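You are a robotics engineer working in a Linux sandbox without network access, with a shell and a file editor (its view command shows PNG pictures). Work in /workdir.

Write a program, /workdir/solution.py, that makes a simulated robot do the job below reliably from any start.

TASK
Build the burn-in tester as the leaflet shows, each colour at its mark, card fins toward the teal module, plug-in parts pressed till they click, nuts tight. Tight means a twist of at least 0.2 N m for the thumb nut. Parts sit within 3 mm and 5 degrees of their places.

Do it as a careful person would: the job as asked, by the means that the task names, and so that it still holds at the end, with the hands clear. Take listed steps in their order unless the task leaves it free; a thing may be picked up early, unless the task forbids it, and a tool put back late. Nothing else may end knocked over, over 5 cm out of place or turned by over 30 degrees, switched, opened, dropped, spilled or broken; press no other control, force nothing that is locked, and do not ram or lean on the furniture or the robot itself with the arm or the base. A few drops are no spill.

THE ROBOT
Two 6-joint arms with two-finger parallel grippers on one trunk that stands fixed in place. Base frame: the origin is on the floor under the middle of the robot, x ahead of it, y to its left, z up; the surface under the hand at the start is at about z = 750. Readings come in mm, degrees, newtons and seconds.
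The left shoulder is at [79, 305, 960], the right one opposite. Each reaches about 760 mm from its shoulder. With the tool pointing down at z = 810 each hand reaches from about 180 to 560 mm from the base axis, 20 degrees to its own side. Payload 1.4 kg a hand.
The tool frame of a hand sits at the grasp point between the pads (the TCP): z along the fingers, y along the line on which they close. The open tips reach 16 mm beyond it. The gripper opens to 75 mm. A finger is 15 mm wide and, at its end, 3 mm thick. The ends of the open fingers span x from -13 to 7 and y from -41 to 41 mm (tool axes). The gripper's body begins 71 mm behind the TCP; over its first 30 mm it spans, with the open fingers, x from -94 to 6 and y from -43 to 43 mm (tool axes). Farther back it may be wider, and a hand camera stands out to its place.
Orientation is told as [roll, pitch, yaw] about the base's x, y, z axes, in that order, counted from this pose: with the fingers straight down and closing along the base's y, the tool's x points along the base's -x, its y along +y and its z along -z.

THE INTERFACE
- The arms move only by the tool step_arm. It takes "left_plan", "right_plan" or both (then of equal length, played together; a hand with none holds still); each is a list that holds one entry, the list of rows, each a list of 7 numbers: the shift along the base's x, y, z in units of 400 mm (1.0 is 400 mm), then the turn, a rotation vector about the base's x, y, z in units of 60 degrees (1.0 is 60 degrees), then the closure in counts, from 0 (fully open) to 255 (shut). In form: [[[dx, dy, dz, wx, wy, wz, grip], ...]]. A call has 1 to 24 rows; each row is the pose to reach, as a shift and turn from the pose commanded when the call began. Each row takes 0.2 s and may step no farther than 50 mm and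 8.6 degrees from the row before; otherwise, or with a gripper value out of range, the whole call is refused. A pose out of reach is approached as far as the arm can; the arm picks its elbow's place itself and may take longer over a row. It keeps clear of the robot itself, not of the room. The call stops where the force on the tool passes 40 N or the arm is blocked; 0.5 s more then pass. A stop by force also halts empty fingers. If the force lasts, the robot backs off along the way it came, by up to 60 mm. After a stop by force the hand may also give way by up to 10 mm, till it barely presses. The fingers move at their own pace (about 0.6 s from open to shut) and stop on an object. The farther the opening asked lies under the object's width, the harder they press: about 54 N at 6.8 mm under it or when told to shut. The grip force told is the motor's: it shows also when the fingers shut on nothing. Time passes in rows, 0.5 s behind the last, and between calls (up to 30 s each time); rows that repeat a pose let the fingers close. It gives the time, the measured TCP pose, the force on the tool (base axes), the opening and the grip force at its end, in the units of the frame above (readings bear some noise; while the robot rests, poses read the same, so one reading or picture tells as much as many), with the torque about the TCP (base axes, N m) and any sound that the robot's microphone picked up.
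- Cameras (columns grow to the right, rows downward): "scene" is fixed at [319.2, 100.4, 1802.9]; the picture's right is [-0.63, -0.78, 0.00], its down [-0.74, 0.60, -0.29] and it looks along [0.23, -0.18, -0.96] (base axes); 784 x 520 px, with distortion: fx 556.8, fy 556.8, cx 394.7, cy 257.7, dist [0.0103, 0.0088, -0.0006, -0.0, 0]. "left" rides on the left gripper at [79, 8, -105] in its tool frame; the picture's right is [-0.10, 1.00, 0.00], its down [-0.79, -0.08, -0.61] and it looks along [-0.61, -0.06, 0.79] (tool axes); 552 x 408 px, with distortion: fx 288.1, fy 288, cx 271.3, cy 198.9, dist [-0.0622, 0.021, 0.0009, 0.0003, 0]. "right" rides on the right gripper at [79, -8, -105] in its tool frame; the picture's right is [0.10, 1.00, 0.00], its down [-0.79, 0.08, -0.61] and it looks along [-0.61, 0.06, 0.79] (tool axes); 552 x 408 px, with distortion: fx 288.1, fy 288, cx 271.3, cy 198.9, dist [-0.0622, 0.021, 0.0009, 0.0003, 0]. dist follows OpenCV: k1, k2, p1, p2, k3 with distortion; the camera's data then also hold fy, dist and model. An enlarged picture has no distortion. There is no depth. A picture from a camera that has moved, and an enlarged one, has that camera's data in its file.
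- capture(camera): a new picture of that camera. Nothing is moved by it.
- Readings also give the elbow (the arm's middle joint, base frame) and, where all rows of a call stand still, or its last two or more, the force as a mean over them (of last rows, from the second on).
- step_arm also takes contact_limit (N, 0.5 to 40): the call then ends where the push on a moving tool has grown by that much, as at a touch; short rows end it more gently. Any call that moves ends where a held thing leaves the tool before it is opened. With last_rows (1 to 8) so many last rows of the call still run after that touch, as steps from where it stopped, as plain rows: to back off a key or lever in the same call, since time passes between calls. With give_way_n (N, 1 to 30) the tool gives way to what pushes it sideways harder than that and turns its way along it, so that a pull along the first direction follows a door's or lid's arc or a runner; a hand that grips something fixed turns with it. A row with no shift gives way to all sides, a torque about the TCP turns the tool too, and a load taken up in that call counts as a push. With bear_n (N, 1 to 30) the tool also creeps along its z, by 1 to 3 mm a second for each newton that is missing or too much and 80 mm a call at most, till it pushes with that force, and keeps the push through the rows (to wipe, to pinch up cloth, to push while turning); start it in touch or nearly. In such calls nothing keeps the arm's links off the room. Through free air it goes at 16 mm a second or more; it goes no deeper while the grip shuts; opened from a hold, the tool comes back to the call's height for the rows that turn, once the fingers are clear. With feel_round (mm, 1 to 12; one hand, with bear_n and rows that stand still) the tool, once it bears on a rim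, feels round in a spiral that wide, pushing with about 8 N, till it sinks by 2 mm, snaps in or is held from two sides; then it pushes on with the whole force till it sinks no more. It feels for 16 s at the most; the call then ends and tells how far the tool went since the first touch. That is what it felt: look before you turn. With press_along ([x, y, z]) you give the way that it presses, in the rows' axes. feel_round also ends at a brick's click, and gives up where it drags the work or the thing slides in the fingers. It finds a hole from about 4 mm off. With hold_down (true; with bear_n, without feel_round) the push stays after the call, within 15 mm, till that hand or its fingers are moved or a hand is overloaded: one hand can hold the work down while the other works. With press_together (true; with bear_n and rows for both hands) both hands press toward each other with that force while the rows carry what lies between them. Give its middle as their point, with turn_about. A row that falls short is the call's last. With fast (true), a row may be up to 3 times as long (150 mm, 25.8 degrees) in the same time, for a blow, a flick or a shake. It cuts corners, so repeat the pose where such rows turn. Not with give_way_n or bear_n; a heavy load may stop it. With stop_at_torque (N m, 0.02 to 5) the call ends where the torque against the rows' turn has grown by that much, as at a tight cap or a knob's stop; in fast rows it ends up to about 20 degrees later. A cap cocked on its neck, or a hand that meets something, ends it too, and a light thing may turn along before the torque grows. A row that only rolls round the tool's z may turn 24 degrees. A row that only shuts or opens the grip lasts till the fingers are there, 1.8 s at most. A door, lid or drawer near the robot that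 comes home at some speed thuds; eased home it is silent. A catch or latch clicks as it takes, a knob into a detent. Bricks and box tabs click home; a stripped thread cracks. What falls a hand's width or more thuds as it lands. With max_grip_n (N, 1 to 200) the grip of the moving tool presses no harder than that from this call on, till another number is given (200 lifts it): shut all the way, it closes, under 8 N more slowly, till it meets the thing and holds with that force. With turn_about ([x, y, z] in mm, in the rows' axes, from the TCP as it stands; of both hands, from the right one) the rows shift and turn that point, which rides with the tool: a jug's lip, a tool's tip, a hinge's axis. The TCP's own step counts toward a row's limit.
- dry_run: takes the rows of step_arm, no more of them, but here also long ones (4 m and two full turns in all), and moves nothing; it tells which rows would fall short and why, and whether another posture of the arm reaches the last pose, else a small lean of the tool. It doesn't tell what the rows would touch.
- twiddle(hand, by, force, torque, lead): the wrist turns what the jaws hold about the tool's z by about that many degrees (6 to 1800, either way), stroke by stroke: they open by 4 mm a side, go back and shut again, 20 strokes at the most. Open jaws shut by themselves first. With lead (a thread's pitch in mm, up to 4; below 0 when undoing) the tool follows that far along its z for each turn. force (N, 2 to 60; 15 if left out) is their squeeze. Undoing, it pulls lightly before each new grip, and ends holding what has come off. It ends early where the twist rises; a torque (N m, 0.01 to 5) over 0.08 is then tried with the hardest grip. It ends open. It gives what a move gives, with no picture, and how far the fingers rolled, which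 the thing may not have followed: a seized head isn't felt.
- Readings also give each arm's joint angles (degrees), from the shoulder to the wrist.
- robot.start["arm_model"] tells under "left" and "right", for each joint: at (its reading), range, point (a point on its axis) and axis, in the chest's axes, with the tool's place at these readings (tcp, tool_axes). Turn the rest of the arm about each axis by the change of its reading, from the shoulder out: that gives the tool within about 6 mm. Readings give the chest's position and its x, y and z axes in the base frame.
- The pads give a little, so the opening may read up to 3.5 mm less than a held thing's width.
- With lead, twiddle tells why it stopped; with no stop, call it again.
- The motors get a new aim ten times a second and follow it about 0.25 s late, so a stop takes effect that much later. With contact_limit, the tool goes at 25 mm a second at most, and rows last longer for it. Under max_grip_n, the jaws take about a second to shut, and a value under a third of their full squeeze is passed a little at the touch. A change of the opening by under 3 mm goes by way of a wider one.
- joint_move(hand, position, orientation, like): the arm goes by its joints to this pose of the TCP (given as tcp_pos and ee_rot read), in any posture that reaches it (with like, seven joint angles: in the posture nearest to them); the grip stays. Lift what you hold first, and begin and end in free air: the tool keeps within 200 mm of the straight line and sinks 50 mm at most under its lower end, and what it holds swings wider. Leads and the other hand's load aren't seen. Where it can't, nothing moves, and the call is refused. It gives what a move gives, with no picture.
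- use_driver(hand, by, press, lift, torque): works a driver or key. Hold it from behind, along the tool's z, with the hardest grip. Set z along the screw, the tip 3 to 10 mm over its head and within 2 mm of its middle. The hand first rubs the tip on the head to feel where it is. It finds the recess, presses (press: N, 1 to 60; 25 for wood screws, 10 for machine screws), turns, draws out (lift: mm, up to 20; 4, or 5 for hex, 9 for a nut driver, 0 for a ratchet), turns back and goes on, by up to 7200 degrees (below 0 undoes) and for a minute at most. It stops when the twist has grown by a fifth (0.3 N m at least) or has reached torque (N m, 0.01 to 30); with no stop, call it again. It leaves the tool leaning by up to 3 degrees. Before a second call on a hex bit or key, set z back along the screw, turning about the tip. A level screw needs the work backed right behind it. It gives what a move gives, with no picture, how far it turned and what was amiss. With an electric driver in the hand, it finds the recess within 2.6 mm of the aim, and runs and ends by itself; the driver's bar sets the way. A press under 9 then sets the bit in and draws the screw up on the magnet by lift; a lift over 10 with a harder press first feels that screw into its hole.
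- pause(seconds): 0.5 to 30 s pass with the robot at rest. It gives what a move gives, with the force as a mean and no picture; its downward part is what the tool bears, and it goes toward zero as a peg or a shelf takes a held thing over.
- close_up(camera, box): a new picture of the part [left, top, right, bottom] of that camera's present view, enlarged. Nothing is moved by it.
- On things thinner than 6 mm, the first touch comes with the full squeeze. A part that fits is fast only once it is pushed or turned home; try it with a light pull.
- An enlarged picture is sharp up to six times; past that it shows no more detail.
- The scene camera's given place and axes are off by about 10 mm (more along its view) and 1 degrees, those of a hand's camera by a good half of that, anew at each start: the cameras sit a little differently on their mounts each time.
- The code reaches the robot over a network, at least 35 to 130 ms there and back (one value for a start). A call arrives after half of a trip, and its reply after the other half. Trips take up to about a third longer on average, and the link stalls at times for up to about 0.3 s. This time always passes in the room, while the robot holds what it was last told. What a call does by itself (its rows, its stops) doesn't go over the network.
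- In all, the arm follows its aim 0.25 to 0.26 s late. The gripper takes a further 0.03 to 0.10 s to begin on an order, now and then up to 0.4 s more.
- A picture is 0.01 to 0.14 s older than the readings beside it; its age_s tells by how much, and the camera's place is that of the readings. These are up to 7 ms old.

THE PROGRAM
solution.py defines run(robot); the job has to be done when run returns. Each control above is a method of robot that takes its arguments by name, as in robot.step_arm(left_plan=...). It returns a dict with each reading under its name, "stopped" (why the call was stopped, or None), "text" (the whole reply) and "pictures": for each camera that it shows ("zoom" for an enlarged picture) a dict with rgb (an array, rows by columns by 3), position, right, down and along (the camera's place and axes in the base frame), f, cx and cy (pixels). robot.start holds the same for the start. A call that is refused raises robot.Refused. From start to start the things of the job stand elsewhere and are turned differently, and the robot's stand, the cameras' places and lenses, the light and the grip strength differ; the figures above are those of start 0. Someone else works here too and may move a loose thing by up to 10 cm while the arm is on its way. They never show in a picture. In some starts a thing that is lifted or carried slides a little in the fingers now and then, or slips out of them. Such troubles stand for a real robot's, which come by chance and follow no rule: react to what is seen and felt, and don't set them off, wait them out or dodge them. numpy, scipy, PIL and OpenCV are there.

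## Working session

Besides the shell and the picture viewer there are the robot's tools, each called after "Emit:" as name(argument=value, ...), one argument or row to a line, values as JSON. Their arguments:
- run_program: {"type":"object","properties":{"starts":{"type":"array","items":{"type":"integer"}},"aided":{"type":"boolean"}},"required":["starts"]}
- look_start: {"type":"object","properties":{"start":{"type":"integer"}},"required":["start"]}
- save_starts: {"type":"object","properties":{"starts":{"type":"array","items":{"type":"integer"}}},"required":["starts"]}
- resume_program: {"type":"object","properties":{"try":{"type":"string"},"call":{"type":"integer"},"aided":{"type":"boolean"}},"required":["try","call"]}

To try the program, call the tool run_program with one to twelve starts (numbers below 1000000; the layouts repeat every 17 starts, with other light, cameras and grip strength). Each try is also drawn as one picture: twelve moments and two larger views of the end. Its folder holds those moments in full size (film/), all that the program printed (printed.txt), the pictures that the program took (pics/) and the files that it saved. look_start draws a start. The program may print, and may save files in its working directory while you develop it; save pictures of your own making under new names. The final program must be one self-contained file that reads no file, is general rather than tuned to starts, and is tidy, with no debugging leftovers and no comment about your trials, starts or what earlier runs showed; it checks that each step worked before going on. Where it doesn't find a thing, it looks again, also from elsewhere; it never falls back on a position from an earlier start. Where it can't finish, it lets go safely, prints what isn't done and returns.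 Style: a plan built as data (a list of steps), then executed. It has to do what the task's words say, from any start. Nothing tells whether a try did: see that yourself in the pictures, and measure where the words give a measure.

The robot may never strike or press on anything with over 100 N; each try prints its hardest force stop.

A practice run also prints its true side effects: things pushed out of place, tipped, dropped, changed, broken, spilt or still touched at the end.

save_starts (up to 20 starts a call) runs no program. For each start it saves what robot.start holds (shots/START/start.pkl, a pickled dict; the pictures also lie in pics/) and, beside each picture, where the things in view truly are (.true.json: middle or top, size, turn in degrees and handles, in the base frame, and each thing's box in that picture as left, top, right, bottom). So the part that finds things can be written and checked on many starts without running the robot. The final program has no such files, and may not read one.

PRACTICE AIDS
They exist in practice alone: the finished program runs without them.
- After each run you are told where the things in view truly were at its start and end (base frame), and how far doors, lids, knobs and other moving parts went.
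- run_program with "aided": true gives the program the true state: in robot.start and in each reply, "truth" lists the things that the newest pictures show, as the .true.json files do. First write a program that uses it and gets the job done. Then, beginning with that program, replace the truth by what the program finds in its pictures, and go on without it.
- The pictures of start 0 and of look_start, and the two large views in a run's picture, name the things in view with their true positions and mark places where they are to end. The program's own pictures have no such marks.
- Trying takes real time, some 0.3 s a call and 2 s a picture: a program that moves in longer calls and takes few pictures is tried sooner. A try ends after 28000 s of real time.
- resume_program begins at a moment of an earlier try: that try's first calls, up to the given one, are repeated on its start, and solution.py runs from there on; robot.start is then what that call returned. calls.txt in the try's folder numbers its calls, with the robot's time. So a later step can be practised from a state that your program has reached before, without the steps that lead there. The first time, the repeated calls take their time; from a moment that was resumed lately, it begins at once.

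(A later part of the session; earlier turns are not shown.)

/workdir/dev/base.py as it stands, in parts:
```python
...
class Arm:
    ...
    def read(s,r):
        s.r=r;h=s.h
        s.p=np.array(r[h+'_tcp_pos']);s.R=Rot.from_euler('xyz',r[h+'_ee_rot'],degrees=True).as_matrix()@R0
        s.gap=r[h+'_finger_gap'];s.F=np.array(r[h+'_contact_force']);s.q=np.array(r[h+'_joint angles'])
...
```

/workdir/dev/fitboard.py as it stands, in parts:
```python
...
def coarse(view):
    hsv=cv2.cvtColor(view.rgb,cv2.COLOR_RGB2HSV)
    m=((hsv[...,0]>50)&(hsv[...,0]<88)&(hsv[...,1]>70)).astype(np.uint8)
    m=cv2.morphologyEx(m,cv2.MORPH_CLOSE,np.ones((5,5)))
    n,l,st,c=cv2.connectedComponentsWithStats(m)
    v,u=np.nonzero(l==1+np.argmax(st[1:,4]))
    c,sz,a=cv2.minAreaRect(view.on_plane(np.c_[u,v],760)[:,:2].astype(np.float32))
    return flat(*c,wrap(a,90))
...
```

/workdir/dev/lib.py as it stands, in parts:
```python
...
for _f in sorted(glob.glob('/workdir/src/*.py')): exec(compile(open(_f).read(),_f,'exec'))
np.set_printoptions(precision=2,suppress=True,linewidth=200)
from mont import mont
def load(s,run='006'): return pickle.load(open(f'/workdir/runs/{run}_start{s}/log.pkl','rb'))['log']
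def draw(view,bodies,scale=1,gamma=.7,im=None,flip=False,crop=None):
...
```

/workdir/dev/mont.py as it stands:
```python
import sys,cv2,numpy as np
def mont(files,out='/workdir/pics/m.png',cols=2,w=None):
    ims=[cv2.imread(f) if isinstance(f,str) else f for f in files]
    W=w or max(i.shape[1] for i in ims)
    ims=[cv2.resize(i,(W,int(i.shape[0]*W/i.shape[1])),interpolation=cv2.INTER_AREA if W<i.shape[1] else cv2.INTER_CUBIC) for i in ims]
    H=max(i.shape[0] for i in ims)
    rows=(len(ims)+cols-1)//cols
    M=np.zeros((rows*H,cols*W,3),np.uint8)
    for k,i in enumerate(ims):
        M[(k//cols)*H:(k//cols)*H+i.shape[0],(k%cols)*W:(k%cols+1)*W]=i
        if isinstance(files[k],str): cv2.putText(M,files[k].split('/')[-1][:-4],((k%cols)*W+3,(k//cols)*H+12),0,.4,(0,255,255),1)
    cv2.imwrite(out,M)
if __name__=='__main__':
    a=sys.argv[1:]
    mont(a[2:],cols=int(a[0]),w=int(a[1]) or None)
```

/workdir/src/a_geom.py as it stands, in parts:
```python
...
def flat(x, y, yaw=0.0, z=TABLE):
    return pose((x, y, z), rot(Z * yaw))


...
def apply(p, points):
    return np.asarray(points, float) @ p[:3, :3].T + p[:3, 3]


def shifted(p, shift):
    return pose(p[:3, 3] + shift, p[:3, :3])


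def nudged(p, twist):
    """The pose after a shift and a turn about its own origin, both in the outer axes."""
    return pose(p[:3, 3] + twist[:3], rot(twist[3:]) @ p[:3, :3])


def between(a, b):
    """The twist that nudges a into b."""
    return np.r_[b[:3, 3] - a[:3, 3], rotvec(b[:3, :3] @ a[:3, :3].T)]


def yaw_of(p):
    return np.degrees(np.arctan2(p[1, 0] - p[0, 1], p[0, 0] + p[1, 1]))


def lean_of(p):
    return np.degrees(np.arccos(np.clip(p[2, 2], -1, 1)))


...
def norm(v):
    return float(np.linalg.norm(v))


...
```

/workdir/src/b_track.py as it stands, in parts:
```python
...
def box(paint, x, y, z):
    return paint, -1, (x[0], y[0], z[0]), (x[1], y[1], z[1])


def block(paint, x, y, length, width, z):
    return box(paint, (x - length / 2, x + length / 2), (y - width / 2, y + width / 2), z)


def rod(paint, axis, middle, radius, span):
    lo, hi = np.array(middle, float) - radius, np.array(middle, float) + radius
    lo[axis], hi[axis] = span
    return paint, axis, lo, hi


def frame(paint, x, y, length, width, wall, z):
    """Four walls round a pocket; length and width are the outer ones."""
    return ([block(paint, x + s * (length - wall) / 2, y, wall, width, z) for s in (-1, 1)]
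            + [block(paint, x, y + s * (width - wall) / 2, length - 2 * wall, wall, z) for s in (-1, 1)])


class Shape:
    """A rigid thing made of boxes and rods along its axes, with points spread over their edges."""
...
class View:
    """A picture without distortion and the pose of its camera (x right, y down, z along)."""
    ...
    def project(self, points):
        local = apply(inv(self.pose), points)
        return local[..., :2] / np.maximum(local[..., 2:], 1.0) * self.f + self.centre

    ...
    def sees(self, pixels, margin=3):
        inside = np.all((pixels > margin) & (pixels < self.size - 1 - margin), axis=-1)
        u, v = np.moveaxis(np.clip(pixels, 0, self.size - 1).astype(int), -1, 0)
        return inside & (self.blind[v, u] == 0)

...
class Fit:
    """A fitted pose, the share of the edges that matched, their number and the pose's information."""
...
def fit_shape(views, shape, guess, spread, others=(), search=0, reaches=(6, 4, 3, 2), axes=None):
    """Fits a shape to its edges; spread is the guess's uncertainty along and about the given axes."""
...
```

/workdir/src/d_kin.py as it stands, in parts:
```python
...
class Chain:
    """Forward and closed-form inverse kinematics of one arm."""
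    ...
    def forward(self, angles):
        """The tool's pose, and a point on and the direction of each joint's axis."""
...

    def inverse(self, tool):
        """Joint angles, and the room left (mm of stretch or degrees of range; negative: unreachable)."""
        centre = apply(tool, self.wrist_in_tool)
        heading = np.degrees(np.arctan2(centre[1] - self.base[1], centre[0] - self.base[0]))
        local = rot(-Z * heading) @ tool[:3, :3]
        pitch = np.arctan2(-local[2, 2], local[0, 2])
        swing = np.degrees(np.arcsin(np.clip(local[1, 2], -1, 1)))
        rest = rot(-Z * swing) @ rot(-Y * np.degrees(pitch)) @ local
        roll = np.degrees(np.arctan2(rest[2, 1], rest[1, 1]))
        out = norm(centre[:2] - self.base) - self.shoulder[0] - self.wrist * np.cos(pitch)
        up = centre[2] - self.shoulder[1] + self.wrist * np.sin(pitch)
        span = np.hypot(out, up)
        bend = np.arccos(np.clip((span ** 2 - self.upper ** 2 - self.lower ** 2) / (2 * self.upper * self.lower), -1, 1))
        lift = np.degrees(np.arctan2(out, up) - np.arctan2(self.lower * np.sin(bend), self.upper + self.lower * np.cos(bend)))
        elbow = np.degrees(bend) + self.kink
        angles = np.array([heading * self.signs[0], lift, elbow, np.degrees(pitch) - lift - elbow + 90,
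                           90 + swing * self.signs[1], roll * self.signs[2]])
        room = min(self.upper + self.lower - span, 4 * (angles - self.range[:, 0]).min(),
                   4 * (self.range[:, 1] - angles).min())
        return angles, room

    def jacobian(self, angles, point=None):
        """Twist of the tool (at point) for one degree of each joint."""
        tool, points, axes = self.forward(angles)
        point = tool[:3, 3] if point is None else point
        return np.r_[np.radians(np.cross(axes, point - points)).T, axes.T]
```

View /workdir/pics/m.png

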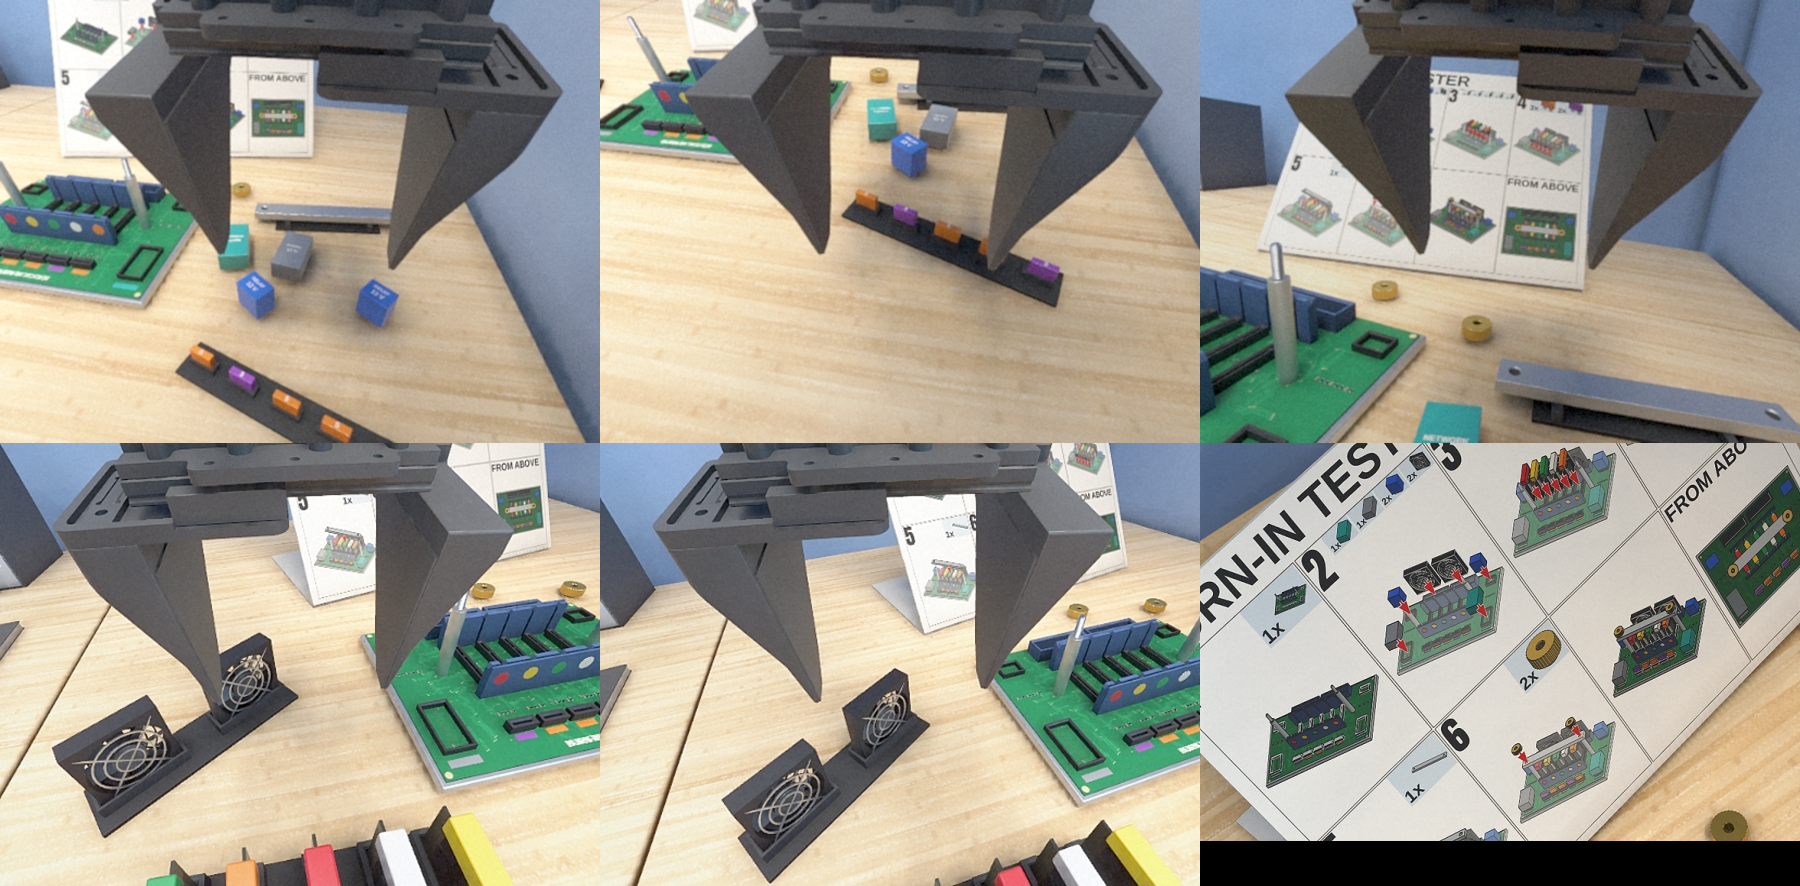

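```bash
cd /workdir && cat > src/c_models.py <<'E'


# ---------------------------------------------------------------- the kit

PCB = 9.6
PITCH = 26.0
ROW = PITCH * np.arange(2, -3, -1)
CARD_MARKS = ('red', 'yellow', 'green', 'white', 'orange')
FUSE_MARKS = ('purple', 'orange', 'orange', 'purple', 'orange')
POSTS = ((12.0, 79.0), (12.0, -79.0))
POST_TOP, STUD_TOP = 76.3, 99.0


def chassis_shape():
    """Origin on the table under the middle, x toward the fans, y toward the grey module."""
    film = (PCB, PCB + 0.05)
    solids = [block('steel', 0, 0, 177, 258, (0, 9)), block('pcb', 0, 0, 172.6, 252, (9, PCB)),
              box('navy', (-24.7, -21.7), (-64, 64), (PCB, 42.75)), box('navy', (46.8, 49.8), (-64, 64), (PCB, 42.75))]
    for side, (x, y) in zip((1, -1), POSTS):
        solids += [rod('gold', 2, (end, side * 122, 0), 2.5, film) for end in (-82, 82)]
        solids += frame('black', 58, side * 106, 19, 25, 1.8, (PCB, 15.5))
        solids += frame('black', -45, side * 106, 45, 25, 2, (PCB, 15.1))
        solids += frame('navy', 71, side * 36, 22.2, 66.8, 2.7, (PCB, 25.5))
        solids += [rod('post', 2, (x, y, 0), 5.5, (PCB, POST_TOP)), rod('steel', 2, (x, y, 0), 2.8, (POST_TOP, STUD_TOP)),
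                   block('grey' if side > 0 else 'teal', -74.5, side * 106, 6, 24, film)]
    for tooth in zip([64, *(ROW - 1.5)], [*(ROW + 1.5), -64]):
        solids += [box('navy', x, sorted(tooth), (PCB, 44.3)) for x in ((-21.7, -18), (42, 46.8))]
    for y, card, fuse in zip(ROW, CARD_MARKS, FUSE_MARKS):
        solids += frame('black', 12, y, 53.3, 6.5, 2.2, (PCB, 16.7)) + frame('black', -57.7, y, 8.2, 22.1, 2.6, (PCB, 17.2))
        solids += [rod(card, 0, (0, y, 30.5), 6, (-24.75, -24.7)), block(fuse, -65.5, y, 6, 16, film)]
    return Shape(solids)


def module_shape(paint):
    return Shape([block(paint, 0, 0, 52, 30, (5, 26)), block('black', 0, 0, 40, 20, (0, 5))], 1.5)


def relay_shape():
    return Shape([block('blue', 0, 0, 21, 28, (5, 33.5)), block('black', 0, 0, 14, 20, (0, 5))], 1.2)


def fan_shape():
    return Shape([block('black', 0, 0, 15, 60, (0, 60))], 1.5)


def card_shape(paint):
    return Shape([block(paint, 0, 0, 56, 12, (54, 64)), block('card', 0, 0, 66, 1.6, (6, 54)),
                  block('card', 0, 0, 48, 1.6, (0, 6))], 1.5)


def fuse_shape(paint):
    return Shape([block(paint, 0, 0, 5, 19, (7, 19))], 0.8)


def bar_shape():
    return Shape([block('steel', 0, 0, 22, 180, (0, 9))] + [rod('hole', 2, (0, y, 0), 3.5, (9, 9.05)) for _, y in POSTS], 1.5)


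def nut_shape():
    return Shape([rod('brass', 2, (0, 0, 0), 11, (0, 10)), rod('hole', 2, (0, 0, 0), 3, (10, 10.05))], 1.0)


class Thing:
    """A rigid thing and where it is believed to be."""

    def __init__(self, name, shape, place):
        self.name, self.shape, self.pose = name, shape, place

    @property
    def body(self):
        return self.shape, self.pose

    def corners(self):
        return apply(self.pose, self.shape.corners)
E
cat > src/e_hand.py <<'E'


# ---------------------------------------------------------------- the gripper

OPEN = 75.0
TIP = 16.0
FINGER = np.array([(16, -4, 2.5), (3, -15.5, 5.2), (-8, -22.5, 7.3), (-45, -46, 22.7), (-72, -62, 34)])  # z, far x, thickness
FINGER_OUTLINE = (((6, 3.46, 13.5), (6, 7.08, -5.9), 24, 1), ((6, 8.08, -10.9), (6, 22.66, -45), 14, 1),
                  ((6, 0.7, 15.8), (6, 1.5, 15.8), 6, 1), ((-4.74, 0, 15), (-15.5, 0, 2.77), 14, -1),
                  ((-17.5, 0, 0.27), (-32.8, 0, -25), 10, -1))


def finger_sections(gap, side, heights):
    """Corners of one finger's cross-sections, in the tool's frame."""
    far, thick = (np.interp(heights, FINGER[::-1, 0], FINGER[::-1, k]) for k in (1, 2))
    return np.array([[(x, side * (gap / 2 + y), z) for x in (a, 6) for y in (0, t)] for z, a, t in zip(heights, far, thick)])


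def gripper_outlines(gap):
    """Convex pieces of the gripper that the hand camera sees."""
    pieces = [np.array([(x, y, z) for x in (-94, 7) for y in (-gap / 2 - 36, gap / 2 + 36) for z in (-62, -100)])]
    for side in (1, -1):
        sections = finger_sections(gap, side, FINGER[:, 0])
        pieces += [sections[k:k + 2].reshape(-1, 3) for k in range(len(sections) - 1)]
    return pieces


def gripper_points(gap, camera):
    """Points over the fingers, the body, the wrist and the hand camera, in the tool's frame."""
    points = []
    for side in (1, -1):
        for a, b, c, d in finger_sections(gap, side, np.r_[16:-10:-4, -14:-72:-7]):
            count = int((c[0] - a[0]) / 5) + 2
            points += [np.linspace(a, c, count), np.linspace(b, d, count), [(c + d) / 2]]
    wide = max(43, gap / 2 + 34)
    points.append(np.mgrid[-94:6:11j, -wide:wide:13j, -71:-101:3j].reshape(3, -1).T)
    ring = 38 * np.array([(np.cos(a), np.sin(a), 0) for a in np.arange(16) * np.pi / 8])
    points += [ring + (-44, 0, z) for z in (-120, -150, -180, -210, -250)]
    lens = camera[:3, 3] - 10 * camera[:3, 2]
    points += [apply(camera, np.mgrid[-13:13:4j, -13:13:4j, -24:2:4j].reshape(3, -1).T), np.linspace(lens, (-10, 0, -125), 12)]
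    return np.concatenate(points)


def clearance(points, bodies):
    """The least distance from the points to the table and the bodies; negative inside them."""
    least = points[:, 2].min() - TABLE
    for shape, place in bodies:
        local = apply(inv(place), points)
        near = local[np.all((local > shape.low - 25) & (local < shape.high + 25), axis=1)][:, None]
        if len(near):
            outside = np.maximum(shape.lo - near, near - shape.hi)
            least = min(least, (np.linalg.norm(np.maximum(outside, 0), axis=2) + np.minimum(outside.max(2), 0)).min())
    return float(least)


class FingerEdges(Edges):
    """The dark fingers' outline against what lies behind them."""

    def __init__(self, view, place):
        points, ways = [], []
        for side in (1, -1):
            for a, b, count, sense in FINGER_OUTLINE[:5 if view.gap > 60 else 3]:
                a, b = (np.add(p, (0, view.gap / 2, 0)) * (1, side, 1) for p in (a, b))
                points.append(np.linspace(a, b, count))
                ways.append(np.tile((b - a) / norm(b - a) * side * sense, (count, 1)))
        points, ways = np.concatenate(points), np.concatenate(ways)
        keep = view.sees(view.project(apply(place, points)), 6)
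        self.view, self.points, self.ways, self.count = view, points[keep], ways[keep], int(keep.sum())
        self.painted, self.step = np.ones(self.count, bool), np.full((self.count, 3), 100.0)

    def learn_colours(self, place):
        """The fingers are darker than nearly everything, so the nominal step stays."""


class Fingers:
    @staticmethod
    def edges(view, place, others):
        return FingerEdges(view, place)
E
cat > src/f_arm.py <<'E'


# ---------------------------------------------------------------- one arm

BASE, OFFSETS, MOUNT, SLACK = slice(0, 6), slice(6, 12), slice(12, 18), slice(18, 24)
ERROR_SPREAD = np.r_[3, 3, 4, 0.2, 0.2, 0.2, 1, 2, 3, 4, 4, 4, 2, 2, 2, 0.8, 0.8, 0.8, 0.8, 0.8, 0.8, 0.15, 0.15, 0.15]


class Trouble(Exception):
    """A step did not work out."""


class Arm:
    """One arm and its camera. Its pose is that of the real fingers: the reading plus the estimated errors."""

    def __init__(self, robot, side):
        self.robot, self.side = robot, side
        self.chain = Chain(robot.start['arm_model'][side], np.array([0, 0, 960.0]))
        self.errors = np.zeros(len(ERROR_SPREAD))
        self.travelled = 0.0
        self.reading = None
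        self.take(robot.start)
        self.opening = self.gap
        self.given_camera = inv(self.reading) @ View(robot.start['pictures'][side]).pose
        self.camera = self.given_camera

    def take(self, reply):
        turn = Rotation.from_euler('xyz', reply[self.side + '_ee_rot'], degrees=True).as_matrix()
        before, self.reading = self.reading, pose(reply[self.side + '_tcp_pos'], turn @ DOWN)
        if before is not None:
            self.travelled += norm(between(before, self.reading) * (1, 1, 1, 3, 3, 3))
        self.gap = reply[self.side + '_finger_gap']
        self.force = np.array(reply[self.side + '_contact_force'])
        self.stopped, self.text = reply.get('stopped'), reply.get('text', '')

    def _base(self):
        return nudged(pose((*self.chain.base, 960)), self.errors[BASE]) @ pose((*-self.chain.base, -960))

    def _bent(self, tool, sign):
        angles = self.chain.inverse(tool)[0]
        return self.chain.forward(angles + sign * self.errors[OFFSETS])[0] @ inv(self.chain.forward(angles)[0]) @ tool

    def real(self, reading):
        tool = self._base() @ self._bent(reading, 1) @ nudged(np.eye(4), self.errors[MOUNT])
        return nudged(tool, self.errors[SLACK])

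    def nominal(self, tool):
        """The pose that a faultless arm would have at the joint angles of this real pose."""
        return inv(self._base()) @ nudged(tool, -self.errors[SLACK]) @ inv(nudged(np.eye(4), self.errors[MOUNT]))

    def reading_for(self, tool):
        return self._bent(self.nominal(tool), -1)

    @property
    def pose(self):
        return self.real(self.reading)

    def room(self, tool):
        tool = self.nominal(tool)
        angles, room = self.chain.inverse(tool)
        return min(room, self.chain.margin(angles - self.errors[OFFSETS]))

    def sensitivity(self, point):
        """How the hand's pose, taken about a point, changes with each of the errors."""
        tool = self.pose

        def lever(origin, turn):
            out = np.kron(np.eye(2), turn)
            out[:3, 3:] = np.radians(np.cross(turn.T, point - origin)).T
            return out

        angles = self.chain.inverse(self.reading)[0] + self.errors[OFFSETS]
        return np.hstack([lever(np.r_[self.chain.base, 960], np.eye(3)), self.chain.jacobian(angles, point),
                          lever(tool[:3, 3], tool[:3, :3]), lever(tool[:3, 3], np.eye(3))])

    def rows(self, path, stride, hold):
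        """Rows for step_arm that lead through the real poses of the path."""
        rows, last = [], self.reading
        for goal in map(self.reading_for, path):
            twist = between(last, goal)
            count = max(1, int(np.ceil(max(norm(twist[:3]) / stride, norm(twist[3:]) / 8))))
            rows += [nudged(last, twist * (k + 1) / count) for k in range(count)]
            last = goal
        return rows + [last] * hold

    def encode(self, rows, origin):
        closure = float(np.clip(255 * (1 - self.opening / OPEN), 0, 255))
        return [[[*map(float, between(origin, row) / (400, 400, 400, 60, 60, 60)), closure] for row in rows]]

    def move(self, *path, stride=45, hold=0, **options):
        """Follows the path in straight lines; false if the call was stopped on the way."""
        rows, origin = self.rows(path, stride, hold), self.reading
        for first in range(0, len(rows), 24):
            part = rows[first:first + 24]
            self.take(self.robot.step_arm(**{self.side + '_plan': self.encode(part, origin)}, **options))
            origin = part[-1]
            if self.stopped:
                return False
        return True

    def grip(self, opening, **options):
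        self.opening = opening
        self.take(self.robot.step_arm(**{self.side + '_plan': self.encode([self.reading], self.reading)}, **options))

    def sweep(self, start, goal):
        """Poses from start to goal that swing round the shoulder with evenly turning wrist joints."""
        ends = np.array([self.chain.polar(p) for p in (start, goal)])
        change = ends[1] - ends[0]
        count = 1 + int(max(norm(between(start, goal)[:3]) / 38, norm(between(start, goal)[3:]) / 6.5, np.abs(change[3:]).max() / 7))
        return [self.chain.from_polar(ends[0] + change * (k + 1) / count) for k in range(count)]

    def settle(self, goal, way, within=0.6, tries=4):
        """Arrives at the goal along the same short way until the joints' friction is evened out."""
        for _ in range(tries):
            miss = between(self.pose, goal)
            if norm(miss[:3]) < within and norm(miss[3:]) < 0.7:
                return True
            self.move(shifted(goal, -way), shifted(goal, -way), goal, stride=norm(way) / 2 + 0.1, hold=1)
        return norm(between(self.pose, goal)[:3]) < 2 * within

    def look(self, points=None, zoom=3.0):
        """A picture from the hand camera, enlarged round the points, with the gripper blanked out."""
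        if points is None:
            picture = self.robot.capture(camera=self.side)['pictures'][self.side]
        else:
            lens = self.robot.start['pictures'][self.side]
            local = apply(inv(self.pose @ self.camera), points)
            pixels = local[:, :2] / np.maximum(local[:, 2:], 20) * lens['f'] + (lens['cx'], lens['cy'])
            picture = enlarge(self.robot, self.side, pixels, zoom)
        view = View(picture)
        self.reading = view.pose @ inv(self.given_camera)
        view.pose, view.gap = self.camera, self.gap
        for piece in gripper_outlines(self.gap):
            cv2.fillConvexPoly(view.blind, cv2.convexHull(np.rint(view.project(piece)).astype(np.int32)), 1)
        view.blind = cv2.dilate(view.blind, np.ones((2 * int(2 + view.f / 300) + 1,) * 2, np.uint8))
        view.pose = self.pose @ self.camera
        return view

    def find_fingers(self):
        """Measures where the camera sits by the fingers' outline at two openings; true if it matched."""
        views, self.camera = [], self.given_camera
        for opening in (40.0, OPEN):
            self.grip(opening)
            view = self.look(apply(self.pose, [(6, y, z) for y in (-62, 62) for z in (-25, 30)]))
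            view.pose, view.blind = self.given_camera, view.blind * 0
            views.insert(0, view)
        fits = [fit_shape(views[::turn], Fingers, pose(depth * self.given_camera[:3, 2]), (8, 8, 8, 0.4, 0.4, 0.4),
                          search=60, reaches=(12, 8, 5, 3, 2)) for turn in (1, -1) for depth in (0, -10, 10, -20, 20)]
        best = max(fits, key=lambda fit: fit.share)
        self.camera = inv(best.pose) @ self.given_camera
        log(self.side, 'fingers', best.share, between(np.eye(4), best.pose))
        return best.share > 0.7


def enlarge(robot, camera, pixels, zoom):
    """A close-up of the camera's view that holds the pixels, enlarged by zoom at the most."""
    size = np.array(robot.start['pictures'][camera]['rgb'].shape[1::-1], float)
    low, high = np.clip(pixels.min(0), 0, size), np.clip(pixels.max(0), 0, size)
    half = size * np.clip(((high - low) / size).max(), 1 / zoom, 1) / 2
    middle = np.clip((low + high) / 2, half, size - half)
    return robot.close_up(camera=camera, box=[int(v) for v in (*(middle - half), *(middle + half))])['pictures']['zoom']
E
python3 - <<'E'
p='/workdir/src/d_kin.py';s=open(p).read()
old=s[s.index("    def inverse(self, tool):"):s.index("    def jacobian")]
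new='''    def wrist_angles(self, tool):
        """Heading of the arm's plane, and the tool's pitch, swing and roll relative to it."""
        centre = apply(tool, self.wrist_in_tool)
        heading = np.degrees(np.arctan2(centre[1] - self.base[1], centre[0] - self.base[0]))
        local = rot(-Z * heading) @ tool[:3, :3]
        pitch = np.degrees(np.arctan2(-local[2, 2], local[0, 2]))
        swing = np.degrees(np.arcsin(np.clip(local[1, 2], -1, 1)))
        rest = rot(-Z * swing) @ rot(-Y * pitch) @ local
        return heading, pitch, swing, np.degrees(np.arctan2(rest[2, 1], rest[1, 1]))

    def polar(self, tool):
        """Radius, bearing and height of the TCP about the shoulder, then the wrist's angles."""
        dx, dy = tool[:2, 3] - self.base
        return np.array([np.hypot(dx, dy), np.arctan2(dy, dx), tool[2, 3], *self.wrist_angles(tool)])

    def from_polar(self, values):
        radius, bearing, height, heading, pitch, swing, roll = values
        turn = rot(Z * heading) @ rot(Y * pitch) @ rot(Z * swing) @ rot(X * roll) @ rot(Y * 90)
        return pose((*(self.base + radius * np.array([np.cos(bearing), np.sin(bearing)])), height), turn)

    def margin(self, angles):
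        return 4 * min((angles - self.range[:, 0]).min(), (self.range[:, 1] - angles).min())

    def inverse(self, tool):
        """Joint angles, and the room left (mm of stretch or of joint travel; negative: unreachable)."""
        centre = apply(tool, self.wrist_in_tool)
        heading, pitch, swing, roll = self.wrist_angles(tool)
        out = norm(centre[:2] - self.base) - self.shoulder[0] - self.wrist * np.cos(np.radians(pitch))
        up = centre[2] - self.shoulder[1] + self.wrist * np.sin(np.radians(pitch))
        span = np.hypot(out, up)
        bend = np.arccos(np.clip((span ** 2 - self.upper ** 2 - self.lower ** 2) / (2 * self.upper * self.lower), -1, 1))
        lift = np.degrees(np.arctan2(out, up) - np.arctan2(self.lower * np.sin(bend), self.upper + self.lower * np.cos(bend)))
        elbow = np.degrees(bend) + self.kink
        angles = np.array([heading * self.signs[0], lift, elbow, pitch - lift - elbow + 90,
                           90 + swing * self.signs[1], roll * self.signs[2]])
        return angles, min(self.upper + self.lower - span, self.margin(angles))

'''
open(p,'w').write(s.replace(old,new))
E
cat > src/g_cell.py <<'E'


# ---------------------------------------------------------------- the two arms, the cameras and the chassis

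PARKED = {'left': pose((200, 400, 960), aim(10, 0)), 'right': pose((200, -360, 960), aim(-10, 0))}


class Cell:
    """Keeps the arms' errors and the chassis' place in one Kalman filter, fed by the hand cameras."""

    def __init__(self, robot):
        self.robot = robot
        self.arms = {side: Arm(robot, side) for side in ('left', 'right')}
        self.chassis = Thing('chassis', chassis_shape(), None)
        self.things = [self.chassis]
        self.covariance = np.diag(np.r_[ERROR_SPREAD, ERROR_SPREAD, 15, 15, 1.5] ** 2)
        self.scene_error = np.eye(4)

    def bodies(self, *left_out):
        return [t.body for t in self.things if t.pose is not None and t not in left_out]

    def move_both(self, paths, stride=45, hold=0, **options):
        """Plays one path for each arm together; false if stopped."""
        rows = {side: self.arms[side].rows(path, stride, hold) for side, path in paths.items()}
        origins = {side: self.arms[side].reading for side in paths}
        count = max(map(len, rows.values()))
        rows = {side: r + r[-1:] * (count - len(r)) for side, r in rows.items()}
        for first in range(0, count, 24):
            parts = {side: r[first:first + 24] for side, r in rows.items()}
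            reply = self.robot.step_arm(**{side + '_plan': self.arms[side].encode(part, origins[side])
                                           for side, part in parts.items()}, **options)
            origins = {side: part[-1] for side, part in parts.items()}
            for arm in self.arms.values():
                arm.take(reply)
            if reply['stopped']:
                return False
        return True

    def overview(self, points=None, zoom=6.0):
        """A picture from the scene camera, enlarged round the points."""
        if points is None:
            view = View(self.robot.capture(camera='scene')['pictures']['scene'])
        else:
            whole = View(self.robot.start['pictures']['scene'])
            view = View(enlarge(self.robot, 'scene', whole.project(apply(inv(self.scene_error), points)), zoom))
        view.pose = self.scene_error @ view.pose
        return view

    def loosen_chassis(self, shift, turn):
        self.covariance[-3:, -3:] += np.diag(np.square([shift, shift, turn]))

    def sight_chassis(self, arm, view, others):
        """Fits the chassis in a hand picture and updates the filter; the view's pose follows."""
        own = np.arange(24) + 24 * (arm.side == 'right')
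        kept = np.ones(len(self.covariance))
        kept[own[SLACK]] = np.exp(-arm.travelled / 120)
        self.covariance *= np.outer(kept, kept)
        self.covariance[own[SLACK], own[SLACK]] += (1 - kept[own[SLACK]] ** 2) * ERROR_SPREAD[SLACK] ** 2
        arm.errors[SLACK] *= kept[own[SLACK]]
        arm.travelled, view.pose = 0.0, arm.pose @ arm.camera

        place = self.chassis.pose
        model = np.zeros((6, len(kept)))
        model[:, own], model[[0, 1, 5], [-3, -2, -1]] = -arm.sensitivity(place[:3, 3]), 1
        expected = model @ self.covariance @ model.T
        fit = search_shape([view], self.chassis.shape, place, expected, others, good=0.62)
        log(arm.side, 'chassis', fit.share, fit.count, between(place, fit.pose), np.sqrt(np.diag(expected)))
        if fit.share < 0.5 or fit.count < 60:
            return False
        noise = np.linalg.inv(fit.information + 1e-4 * np.eye(6)) + np.diag(np.square([0.15] * 3 + [0.06] * 3))
        seen = inv(view.pose) @ fit.pose
        start, change = (np.r_[self.arms['left'].errors, self.arms['right'].errors, place[:2, 3], yaw_of(place)],
                         np.zeros(len(kept)))
        for _ in range(3):
            model[:, own] = -arm.sensitivity(self.chassis.pose[:3, 3])
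            gain = self.covariance @ model.T @ np.linalg.inv(model @ self.covariance @ model.T + noise)
            change = gain @ (between(self.chassis.pose, view.pose @ seen) + model @ change)
            state = start + change
            self.arms['left'].errors, self.arms['right'].errors = state[:24], state[24:48]
            self.chassis.pose, view.pose = flat(*state[48:]), arm.pose @ arm.camera
        self.covariance -= gain @ model @ self.covariance
        self.covariance = (self.covariance + self.covariance.T) / 2
        return True
E
cat >> src/b_track.py <<'E'


def search_shape(views, shape, guess, covariance, others=(), good=0.7, tries=12):
    """Fits a shape from guesses scattered by their covariance until one matches well."""
    rng, spread = np.random.default_rng(len(shape.points)), np.sqrt(np.diag(covariance))
    scale = views[0].f / norm(apply(guess, shape.middle) - views[0].pose[:3, 3])
    blur = scale * (spread[:3].max() + np.radians(spread[3:].max()) * norm(shape.high - shape.low) / 4)
    reaches = [r for r in (12, 9, 6, 4, 3, 2) if r < max(5, 2.5 * blur)]
    best = Fit(guess)
    for turn in range(tries):
        start = nudged(guess, rng.multivariate_normal(np.zeros(6), covariance) * (turn > 1))
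        search = min(60, (2.5 if turn != 1 else 6) * blur + 2) if turn or blur > 3 else 0
        fit = fit_shape(views, shape, start, 3 * spread, others, search, reaches)
        best = max(best, fit, key=lambda f: f.share * min(1, f.count / 40))
        if best.share > good:
            break
    return fit_shape(views, shape, best.pose, 3 * spread, others, reaches=(3, 2, 2)) if best.count else best
E
cat > dev/devlog.py <<'E'
import time as _time
_T0=_time.time()
def _fmt(a):
    if isinstance(a,np.ndarray): return '['+' '.join('%.1f'%v for v in a.ravel())+']'
    if isinstance(a,(float,np.floating)): return '%.2f'%a
    return str(a)
_LOG=[None]
def log(*a):
    s='%4.0f '%(_time.time()-_T0)+' '.join(map(_fmt,a))
    if _LOG[0] is None: print(s)
    else: _LOG[0].write(s+'\n');_LOG[0].flush()
E
sed -i "s#^np.set_printoptions#exec(open('/workdir/dev/devlog.py').read())\nnp.set_printoptions#" dev/lib.py
cd dev && cat > t1.py <<'E'
from lib import *
D=pickle.load(open('../runs/007_start8/log.pkl','rb'))
class R: start=D['start']
c=Cell(R);a=c.arms['right']
for T in (a.pose,pose((500,-100,850),aim(40,30)),pose((500,-100,850),aim(-60,10))):
    print(between(a.chain.from_polar(a.chain.polar(T)),T),between(a.chain.forward(a.chain.inverse(T)[0])[0],T))
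from fitboard import coarse
v=View(D['log'][1]['pic']);g=fit_shape([v],c.chassis.shape,coarse(v),(10,10,20,2,2,3),search=12,reaches=(8,6,4,3,2));print(g.share)
c.chassis.pose=flat(*g.pose[:2,3],yaw_of(g.pose))
M={'right':[0.25,1.45,0.97,0.78,0.57,0.87],'left':[-6.33,3.47,6.47,1.07,1.25,1.1]}
for h in M:
    a=c.arms[h];a.camera=inv(nudged(np.eye(4),np.array(M[h])))@a.given_camera
    for l in [l for l in D['log'] if l['tag']=='board' and l['h']==h][:30:2]:
        R.capture=lambda camera:{'pictures':{camera:l['pic']}}
        a.take(l['read']);v=a.look();c.sight_chassis(a,v,[])
    print(a.errors,between(flat(0,0),c.chassis.pose),between(a.real(a.reading_for(a.pose)),a.pose))
im=draw(v,[c.chassis.body]);im[v.blind>0]//=2;im[...,2][v.blind>0]+=60;mont([im],cols=1)
E
python3 t1.py
```

```text
[ 0.  0.  0. -0. -0. -0.] [-0.05 -0.02 -0.   -0.    0.01 -0.01]
[-0.  0.  0.  0.  0. -0.] [-0.03 -0.04  0.02 -0.    0.01 -0.  ]
[-0.  0.  0.  0.  0. -0.] [-0.1  -0.06  0.03 -0.    0.01 -0.  ]
0.8286026200873362
   1 right chassis 0.89 596 [-9.1 0.3 1.0 -0.5 -0.2 -0.4] [40.0 29.7 30.6 4.0 5.9 4.0]
   2 right chassis 0.80 623 [5.0 -3.3 2.9 0.2 -1.8 -0.4] [7.0 5.4 2.8 1.2 1.6 0.4]
   2 right chassis 0.82 661 [-1.0 -1.3 -0.1 0.1 -0.1 -0.0] [1.9 1.6 1.2 0.3 0.5 0.2]
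   2 right chassis 0.80 619 [-0.6 2.5 1.1 0.0 -0.2 0.2] [0.3 0.4 0.4 0.1 0.2 0.1]
   3 right chassis 0.81 617 [-0.3 0.9 -0.5 -0.0 -0.2 0.1] [0.3 0.3 0.4 0.1 0.2 0.1]
   3 right chassis 0.82 664 [0.9 -0.5 0.3 0.1 -0.1 -0.0] [0.3 0.3 0.3 0.1 0.1 0.1]
   4 right chassis 0.77 480 [-1.5 3.3 -0.5 -0.2 0.2 0.1] [1.6 1.5 1.1 0.3 0.3 0.2]
   4 right chassis 0.93 701 [0.4 -2.3 -1.0 -0.3 0.1 -0.1] [1.5 1.1 1.2 0.2 0.2 0.2]
   4 right chassis 0.85 586 [-0.0 1.7 1.5 0.2 0.2 0.0] [1.1 1.1 1.0 0.2 0.2 0.2]
   4 right chassis 0.91 580 [1.5 -1.5 0.5 0.0 -0.3 -0.3] [1.2 1.1 1.0 0.2 0.2 0.2]
   5 right chassis 0.87 703 [-0.6 0.2 -0.6 -0.0 -0.0 0.0] [1.0 0.9 0.9 0.2 0.2 0.2]
   5 right chassis 0.89 701 [1.0 -1.2 0.2 0.0 -0.0 -0.2] [0.4 0.3 0.4 0.1 0.1 0.1]
   5 right chassis 0.89 738 [-0.8 1.9 0.1 -0.1 0.0 0.1] [0.4 0.4 0.4 0.1 0.1 0.1]
   6 right chassis 0.87 683 [0.3 -0.9 -0.3 -0.1 0.1 0.0] [0.3 0.3 0.3 0.1 0.1 0.1]
   6 right chassis 0.76 569 [-0.5 1.3 1.5 0.1 0.1 -0.1] [1.0 1.0 1.0 0.2 0.2 0.1]
[ 0.57 -0.12  1.29 -0.31 -0.23 -0.01 -0.24  0.14  0.91 -0.13 -1.94 -0.6   0.28  0.55  0.48  0.59  0.42  0.04  0.35 -0.54 -0.48 -0.09 -0.01  0.04] [569.4  -95.04   0.     0.     0.     0.13] [-0. -0.  0.  0. -0.  0.]
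   6 left chassis 0.86 708 [5.0 -9.2 7.9 -1.3 -1.0 0.7] [30.6 33.8 33.4 5.2 4.7 4.0]
   7 left chassis 0.91 587 [1.2 -1.9 1.3 -0.8 0.1 0.1] [3.6 3.1 3.0 0.6 0.8 0.3]
   7 left chassis 0.81 566 [-0.9 0.7 -0.9 0.3 0.2 0.1] [1.4 1.4 1.2 0.3 0.3 0.2]
   7 left chassis 0.80 579 [0.6 0.5 0.4 0.1 -0.0 -0.1] [0.5 0.4 0.4 0.1 0.2 0.1]
   8 left chassis 0.79 565 [0.6 1.1 -0.4 0.0 0.1 -0.1] [0.5 0.4 0.5 0.1 0.1 0.1]
   8 left chassis 0.83 585 [0.1 -0.2 0.1 -0.0 0.0 -0.1] [0.4 0.3 0.3 0.1 0.1 0.1]
   8 left chassis 0.89 617 [-0.6 -1.3 -0.2 -0.0 -0.0 -0.0] [1.3 1.3 1.0 0.2 0.2 0.2]
   9 left chassis 0.94 697 [-1.0 1.2 -1.6 0.1 0.3 -0.2] [1.4 1.2 1.1 0.3 0.2 0.2]
   9 left chassis 0.94 688 [0.4 0.5 0.7 0.1 -0.1 0.2] [1.0 1.0 0.9 0.2 0.2 0.2]
   9 left chassis 0.89 619 [-1.1 -1.7 0.4 -0.0 -0.1 -0.1] [0.8 0.8 0.8 0.2 0.2 0.1]
   9 left chassis 0.78 599 [1.2 0.7 1.9 -0.0 0.3 0.3] [1.1 1.0 1.0 0.2 0.2 0.2]
  10 left chassis 0.77 560 [0.1 0.8 0.1 0.1 0.2 0.0] [0.5 0.4 0.4 0.1 0.1 0.1]
  10 left chassis 0.78 559 [0.5 -0.5 1.5 -0.1 -0.0 0.0] [0.5 0.5 0.5 0.1 0.1 0.1]
  10 left chassis 0.77 562 [-0.3 0.1 -0.5 0.0 0.1 0.1] [0.4 0.4 0.4 0.1 0.1 0.1]
  11 left chassis 0.91 675 [0.9 0.9 -1.9 -0.1 0.1 -0.2] [1.2 1.2 1.1 0.2 0.2 0.2]
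[-0.25  1.03 -0.85  0.24 -0.24 -0.    0.09  0.09  1.01 -0.45  0.45 -0.95  0.12  0.1  -0.67  0.33  0.96  0.09 -0.73 -0.63  0.78 -0.02 -0.04  0.01] [570.25 -97.62   0.     0.     0.     0.  ] [-0. -0. -0. -0.  0. -0.]
```

```bash
cd /workdir && python3 - <<'E'
p='src/g_cell.py';s=open(p).read()
s=s.replace("kept[own[SLACK]] = np.exp(-arm.travelled / 120)","kept[own[SLACK]] = np.exp(-arm.travelled / 120) * (0.8 if arm.travelled > 1 else 1)")
open(p,'w').write(s)
E
cat >> dev/lib.py <<'E'
KEPT=[]
def keep(tag,view,arm=None,**kw):
    KEPT.append(dict(tag=tag,rgb=view.rgb,f=view.f,centre=view.centre,pose=view.pose.copy(),blind=view.blind,tool=arm and arm.pose,side=arm and arm.side,gap=arm and arm.gap,**kw));return view
def dump(**kw): pickle.dump(dict(log=KEPT,**kw),open('log.pkl','wb'))
def unkeep(d):
    p=d['pose'];v=View(dict(rgb=d['rgb'],f=d['f'],cx=d['centre'][0],cy=d['centre'][1],position=p[:3,3],right=p[:3,0],down=p[:3,1],along=p[:3,2]));v.blind=d['blind'];v.d=d;v.tag=d['tag'];return v
def views_of(run,pre=''): return [unkeep(d) for d in pickle.load(open(f'/workdir/runs/{run}/log.pkl','rb'))['log'] if d['tag'].startswith(pre)]
def pic(v,g=.7): return (255*(v.rgb/255.)**g).astype(np.uint8)[::-1,::-1,::-1]
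def quiet(): _LOG[0]=open('log.txt','w')
def truth_things(r):
    out=[]
    for t in r['truth']:
        n=t['name'];c=t['centre'];p=flat(c[0],c[1],t['yaw']+90,t['foot_top_z'][0]);w=n.split()[0]
        s={'retaining':bar_shape,'fan':fan_shape,'plug-in':relay_shape,'network':lambda:module_shape('teal'),'power':lambda:module_shape('grey')}.get(w)
        s=s() if s else card_shape(w) if 'card' in n else fuse_shape(w) if 'fuse' in n else None
        if s: out.append(Thing(n,s,p))
    return out
E
cat > dev/x0.py <<'E'
from lib import *
from fitboard import coarse
def travel(a,goal,z=925):
    here=a.pose;up=shifted(here,Z*max(0,z-here[2,3]));over=shifted(goal,Z*max(0,z-goal[2,3]))
    a.move(up,*a.sweep(up,over),goal)
def reachable(a,p,yaw,tilt=0,room=15):
    while tilt<60 and a.room(pose(p,aim(yaw,tilt)))<room: tilt+=2
    return pose(p,aim(yaw,tilt))
def begin(robot,sides=('right','left')):
    c=Cell(robot);A=c.arms
    c.move_both({s:A[s].sweep(A[s].pose,PARKED[s]) for s in A})
    v=c.overview();g=coarse(v);v=c.overview(apply(g,c.chassis.shape.corners))
    f=fit_shape([v],c.chassis.shape,coarse(v),(10,10,20,2,2,3),search=12,reaches=(8,6,4,3,2))
    c.chassis.pose=flat(*f.pose[:2,3],yaw_of(f.pose));B=c.chassis.pose
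    for s in sides:
        a=A[s];k=1 if s=='left' else -1
        for i,(d,yaw,tilt) in enumerate((((-190,k*110,140),-k*35,5),((-130,k*20,130),k*10,25),((-70,k*130,150),-k*60,25))):
            travel(a,reachable(a,apply(B,d),yaw,tilt),890)
            if i==0: a.find_fingers()
            c.sight_chassis(a,a.look(),[])
        travel(a,PARKED[s])
    c.scene_error=c.chassis.pose@inv(f.pose)
    log('chassis',between(flat(0,0),c.chassis.pose))
    return c
def pull(c,goal):
    A=c.arms;B=c.chassis.pose;G={}
    for s,(x,y) in zip(('left','right'),POSTS):
        a=A[s];G[s]=reachable(a,apply(B,(x,y,68)),-10*np.sign(y),30,12);log(s,'tilt',180-lean_of(G[s]));a.opening=40
        travel(a,G[s]@pose((0,0,-45)),880);c.sight_chassis(a,a.look(),[])
    B0=B;B=c.chassis.pose
    for s in G: G[s]=B@inv(B0)@G[s]
    c.move_both({s:[G[s]] for s in G},stride=15);c.move_both({s:[G[s]] for s in G})
    for s in G: log('at post',between(A[s].pose,G[s]));A[s].opening=0
    c.move_both({s:[A[s].pose] for s in G});log('gaps',A['left'].gap,A['right'].gap)
    tw=between(B,goal);n=int(norm(tw[:3])/12)+1
    ok=c.move_both({s:[nudged(B,tw*(k+1)/n)@inv(B)@G[s] for k in range(n)] for s in G})
    for s in G: log('pulled',ok,between(A[s].pose,goal@inv(B)@G[s]),A[s].force);A[s].opening=40
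    c.move_both({s:[A[s].pose] for s in G})
    c.move_both({s:[A[s].pose@pose((0,0,-50))] for s in G})
    c.chassis.pose=goal;c.loosen_chassis(8,2)
    for s in G: c.sight_chassis(A[s],A[s].look(),[])
    log('chassis',between(goal,c.chassis.pose))
    for s in G: travel(A[s],PARKED[s])
E
cat > solution.py <<'E'
import sys;sys.path.insert(0,'/workdir/dev')
from x0 import *
def run(robot):
    quiet();T=truth_things(robot.start)
    c=begin(robot);A=c.arms;B=c.chassis.pose
    pull(c,flat(420,B[1,3]+(0 if B[1,3]>-70 else 20)))
    r=robot.capture(camera='scene');T=truth_things(r);log([t.name for t in T])
    def shots(a,tag,p,dirs,size):
        for yaw,tilt,dist in dirs:
            for extra in range(0,60,3):
                R=aim(yaw,tilt+extra);cam=pose((0,0,0),R)@a.camera
                way=R@np.array([-.36,0,.93]);goal=pose(p-way*dist-cam[:3,3],R)
                if a.room(goal)>12: break
            if a.room(goal)<12 or clearance(apply(goal,gripper_points(75,a.camera)),[t.body for t in T]+c.bodies())<15: log('skip',tag,yaw,tilt);continue
            travel(a,goal,890);keep(tag,a.look(p+np.mgrid[-1:1:2j,-1:1:2j,-1:1:2j].reshape(3,-1).T*size,4),a,things=[(t.name,t.pose) for t in T])
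    def one(w): return [t for t in T if w in t.name]
    a=A['left'];a.opening=75
    shots(a,'card',apply(one('red')[0].pose,(0,0,25)),((0,0,230),(-50,15,230),(50,15,230),(0,30,230)),(40,85,35))
    shots(a,'ycard',apply(one('yellow')[0].pose,(0,0,28)),((80,25,200),(60,35,200)),(36,10,36))
    shots(a,'gcard',apply(one('green')[0].pose,(0,0,28)),((-80,30,200),),(36,10,36))
    f=one('fan');shots(a,'fan',(f[0].pose[:3,3]+f[1].pose[:3,3])/2+Z*25,((0,20,250),(30,20,250),(-40,20,250)),(40,80,35))
    travel(a,PARKED['left']);a=A['right'];a.opening=75
    shots(a,'fuse',apply(one('orange blade')[0].pose,(0,0,6)),((0,30,165),(-50,30,165),(50,30,165)),(14,14,14))
    shots(a,'teal',apply(one('network')[0].pose,(0,0,12)),((0,48,190),(-50,40,190)),(30,30,20))
    shots(a,'relay',apply(one('relay')[0].pose,(0,0,15)),((0,45,190),(50,40,190)),(20,20,20))
    shots(a,'bar',apply(one('bar')[0].pose,(0,0,0)),((0,40,230),(30,40,230)),(20,90,15))
    shots(a,'nut',np.array([742,-211,755.]),((0,40,260),),(20,20,20))
    shots(a,'stud',apply(c.chassis.pose,(12,-79,88)),((0,35,160),),(12,12,15))
    shots(a,'slot',apply(c.chassis.pose,(12,-26,20)),((0,0,200),(90,0,200)),(35,35,15))
    # push the fuse holder
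    p=one('orange blade')[0].pose;a.opening=0;g=reachable(a,apply(p,(-35,-10,16)),yaw_of(p),15);travel(a,shifted(g,Z*20));a.move(shifted(g,Z*3));a.move(shifted(g,Z*1));log('push from',between(a.pose,g))
    a.move(shifted(g,p[:3,0]*42+Z),stride=6);log('pushed',between(g,a.pose),a.force,a.stopped);travel(a,PARKED['right'])
    dump()
E
```

```text
(no output)
```

Emit:
run_program(
  starts=[0],
  aided=true,
)

```text
start 0: the program ran to its end; ended at 154 s after 89 calls; force stops 0; side effects: none; picture: runs/008_start0/film.png
truly, at the start (base frame, mm): retaining bar middle [696.0, -336.0, 766.0], turned -83.0 degrees; fan cartridge middle [590.0, 283.0, 784.0], turned -56.0 degrees; fan cartridge middle [643.0, 203.0, 784.0], turned -56.0 degrees; plug-in relay middle [554.0, -280.0, 767.0], turned -127.0 degrees; plug-in relay middle [562.0, -387.0, 767.0], turned -125.0 degrees; power module middle [614.0, -304.0, 763.0], turned -98.0 degrees; network module middle [619.0, -240.0, 763.0], turned -76.0 degrees; red computer card middle [474.0, 170.0, 786.0], turned -90.0 degrees; yellow computer card middle [473.0, 106.0, 786.0], turned -90.0 degrees; green computer card middle [474.0, 234.0, 786.0], turned -90.0 degrees; white computer card middle [473.0, 138.0, 786.0], turned -90.0 degrees; orange computer card middle [474.0, 202.0, 786.0], turned -90.0 degrees; purple blade fuse middle [479.0, -288.0, 764.0], turned -109.0 degrees; orange blade fuse middle [491.0, -254.0, 764.0], turned -109.0 degrees; orange blade fuse middle [467.0, -322.0, 764.0], turned -109.0 degrees; purple blade fuse middle [444.0, -391.0, 764.0], turned -109.0 degrees
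truly, at the end (base frame, mm): retaining bar middle [696.0, -336.0, 766.0], turned -83.0 degrees; fan cartridge middle [590.0, 283.0, 784.0], turned -56.0 degrees; fan cartridge middle [643.0, 203.0, 784.0], turned -56.0 degrees; plug-in relay middle [554.0, -280.0, 767.0], turned -127.0 degrees; plug-in relay middle [562.0, -387.0, 767.0], turned -125.0 degrees; power module middle [614.0, -304.0, 763.0], turned -98.0 degrees; network module middle [619.0, -240.0, 763.0], turned -76.0 degrees; red computer card middle [474.0, 170.0, 786.0], turned -90.0 degrees; yellow computer card middle [473.0, 106.0, 786.0], turned -90.0 degrees; green computer card middle [474.0, 234.0, 786.0], turned -90.0 degrees; white computer card middle [473.0, 138.0, 786.0], turned -90.0 degrees; orange computer card middle [474.0, 202.0, 786.0], turned -90.0 degrees; purple blade fuse middle [498.0, -294.0, 764.0], turned -117.0 degrees; orange blade fuse middle [516.0, -263.0, 764.0], turned -118.0 degrees; orange blade fuse middle [482.0, -326.0, 764.0], turned -118.0 degrees; purple blade fuse middle [448.0, -390.0, 764.0], turned -118.0 degrees
```

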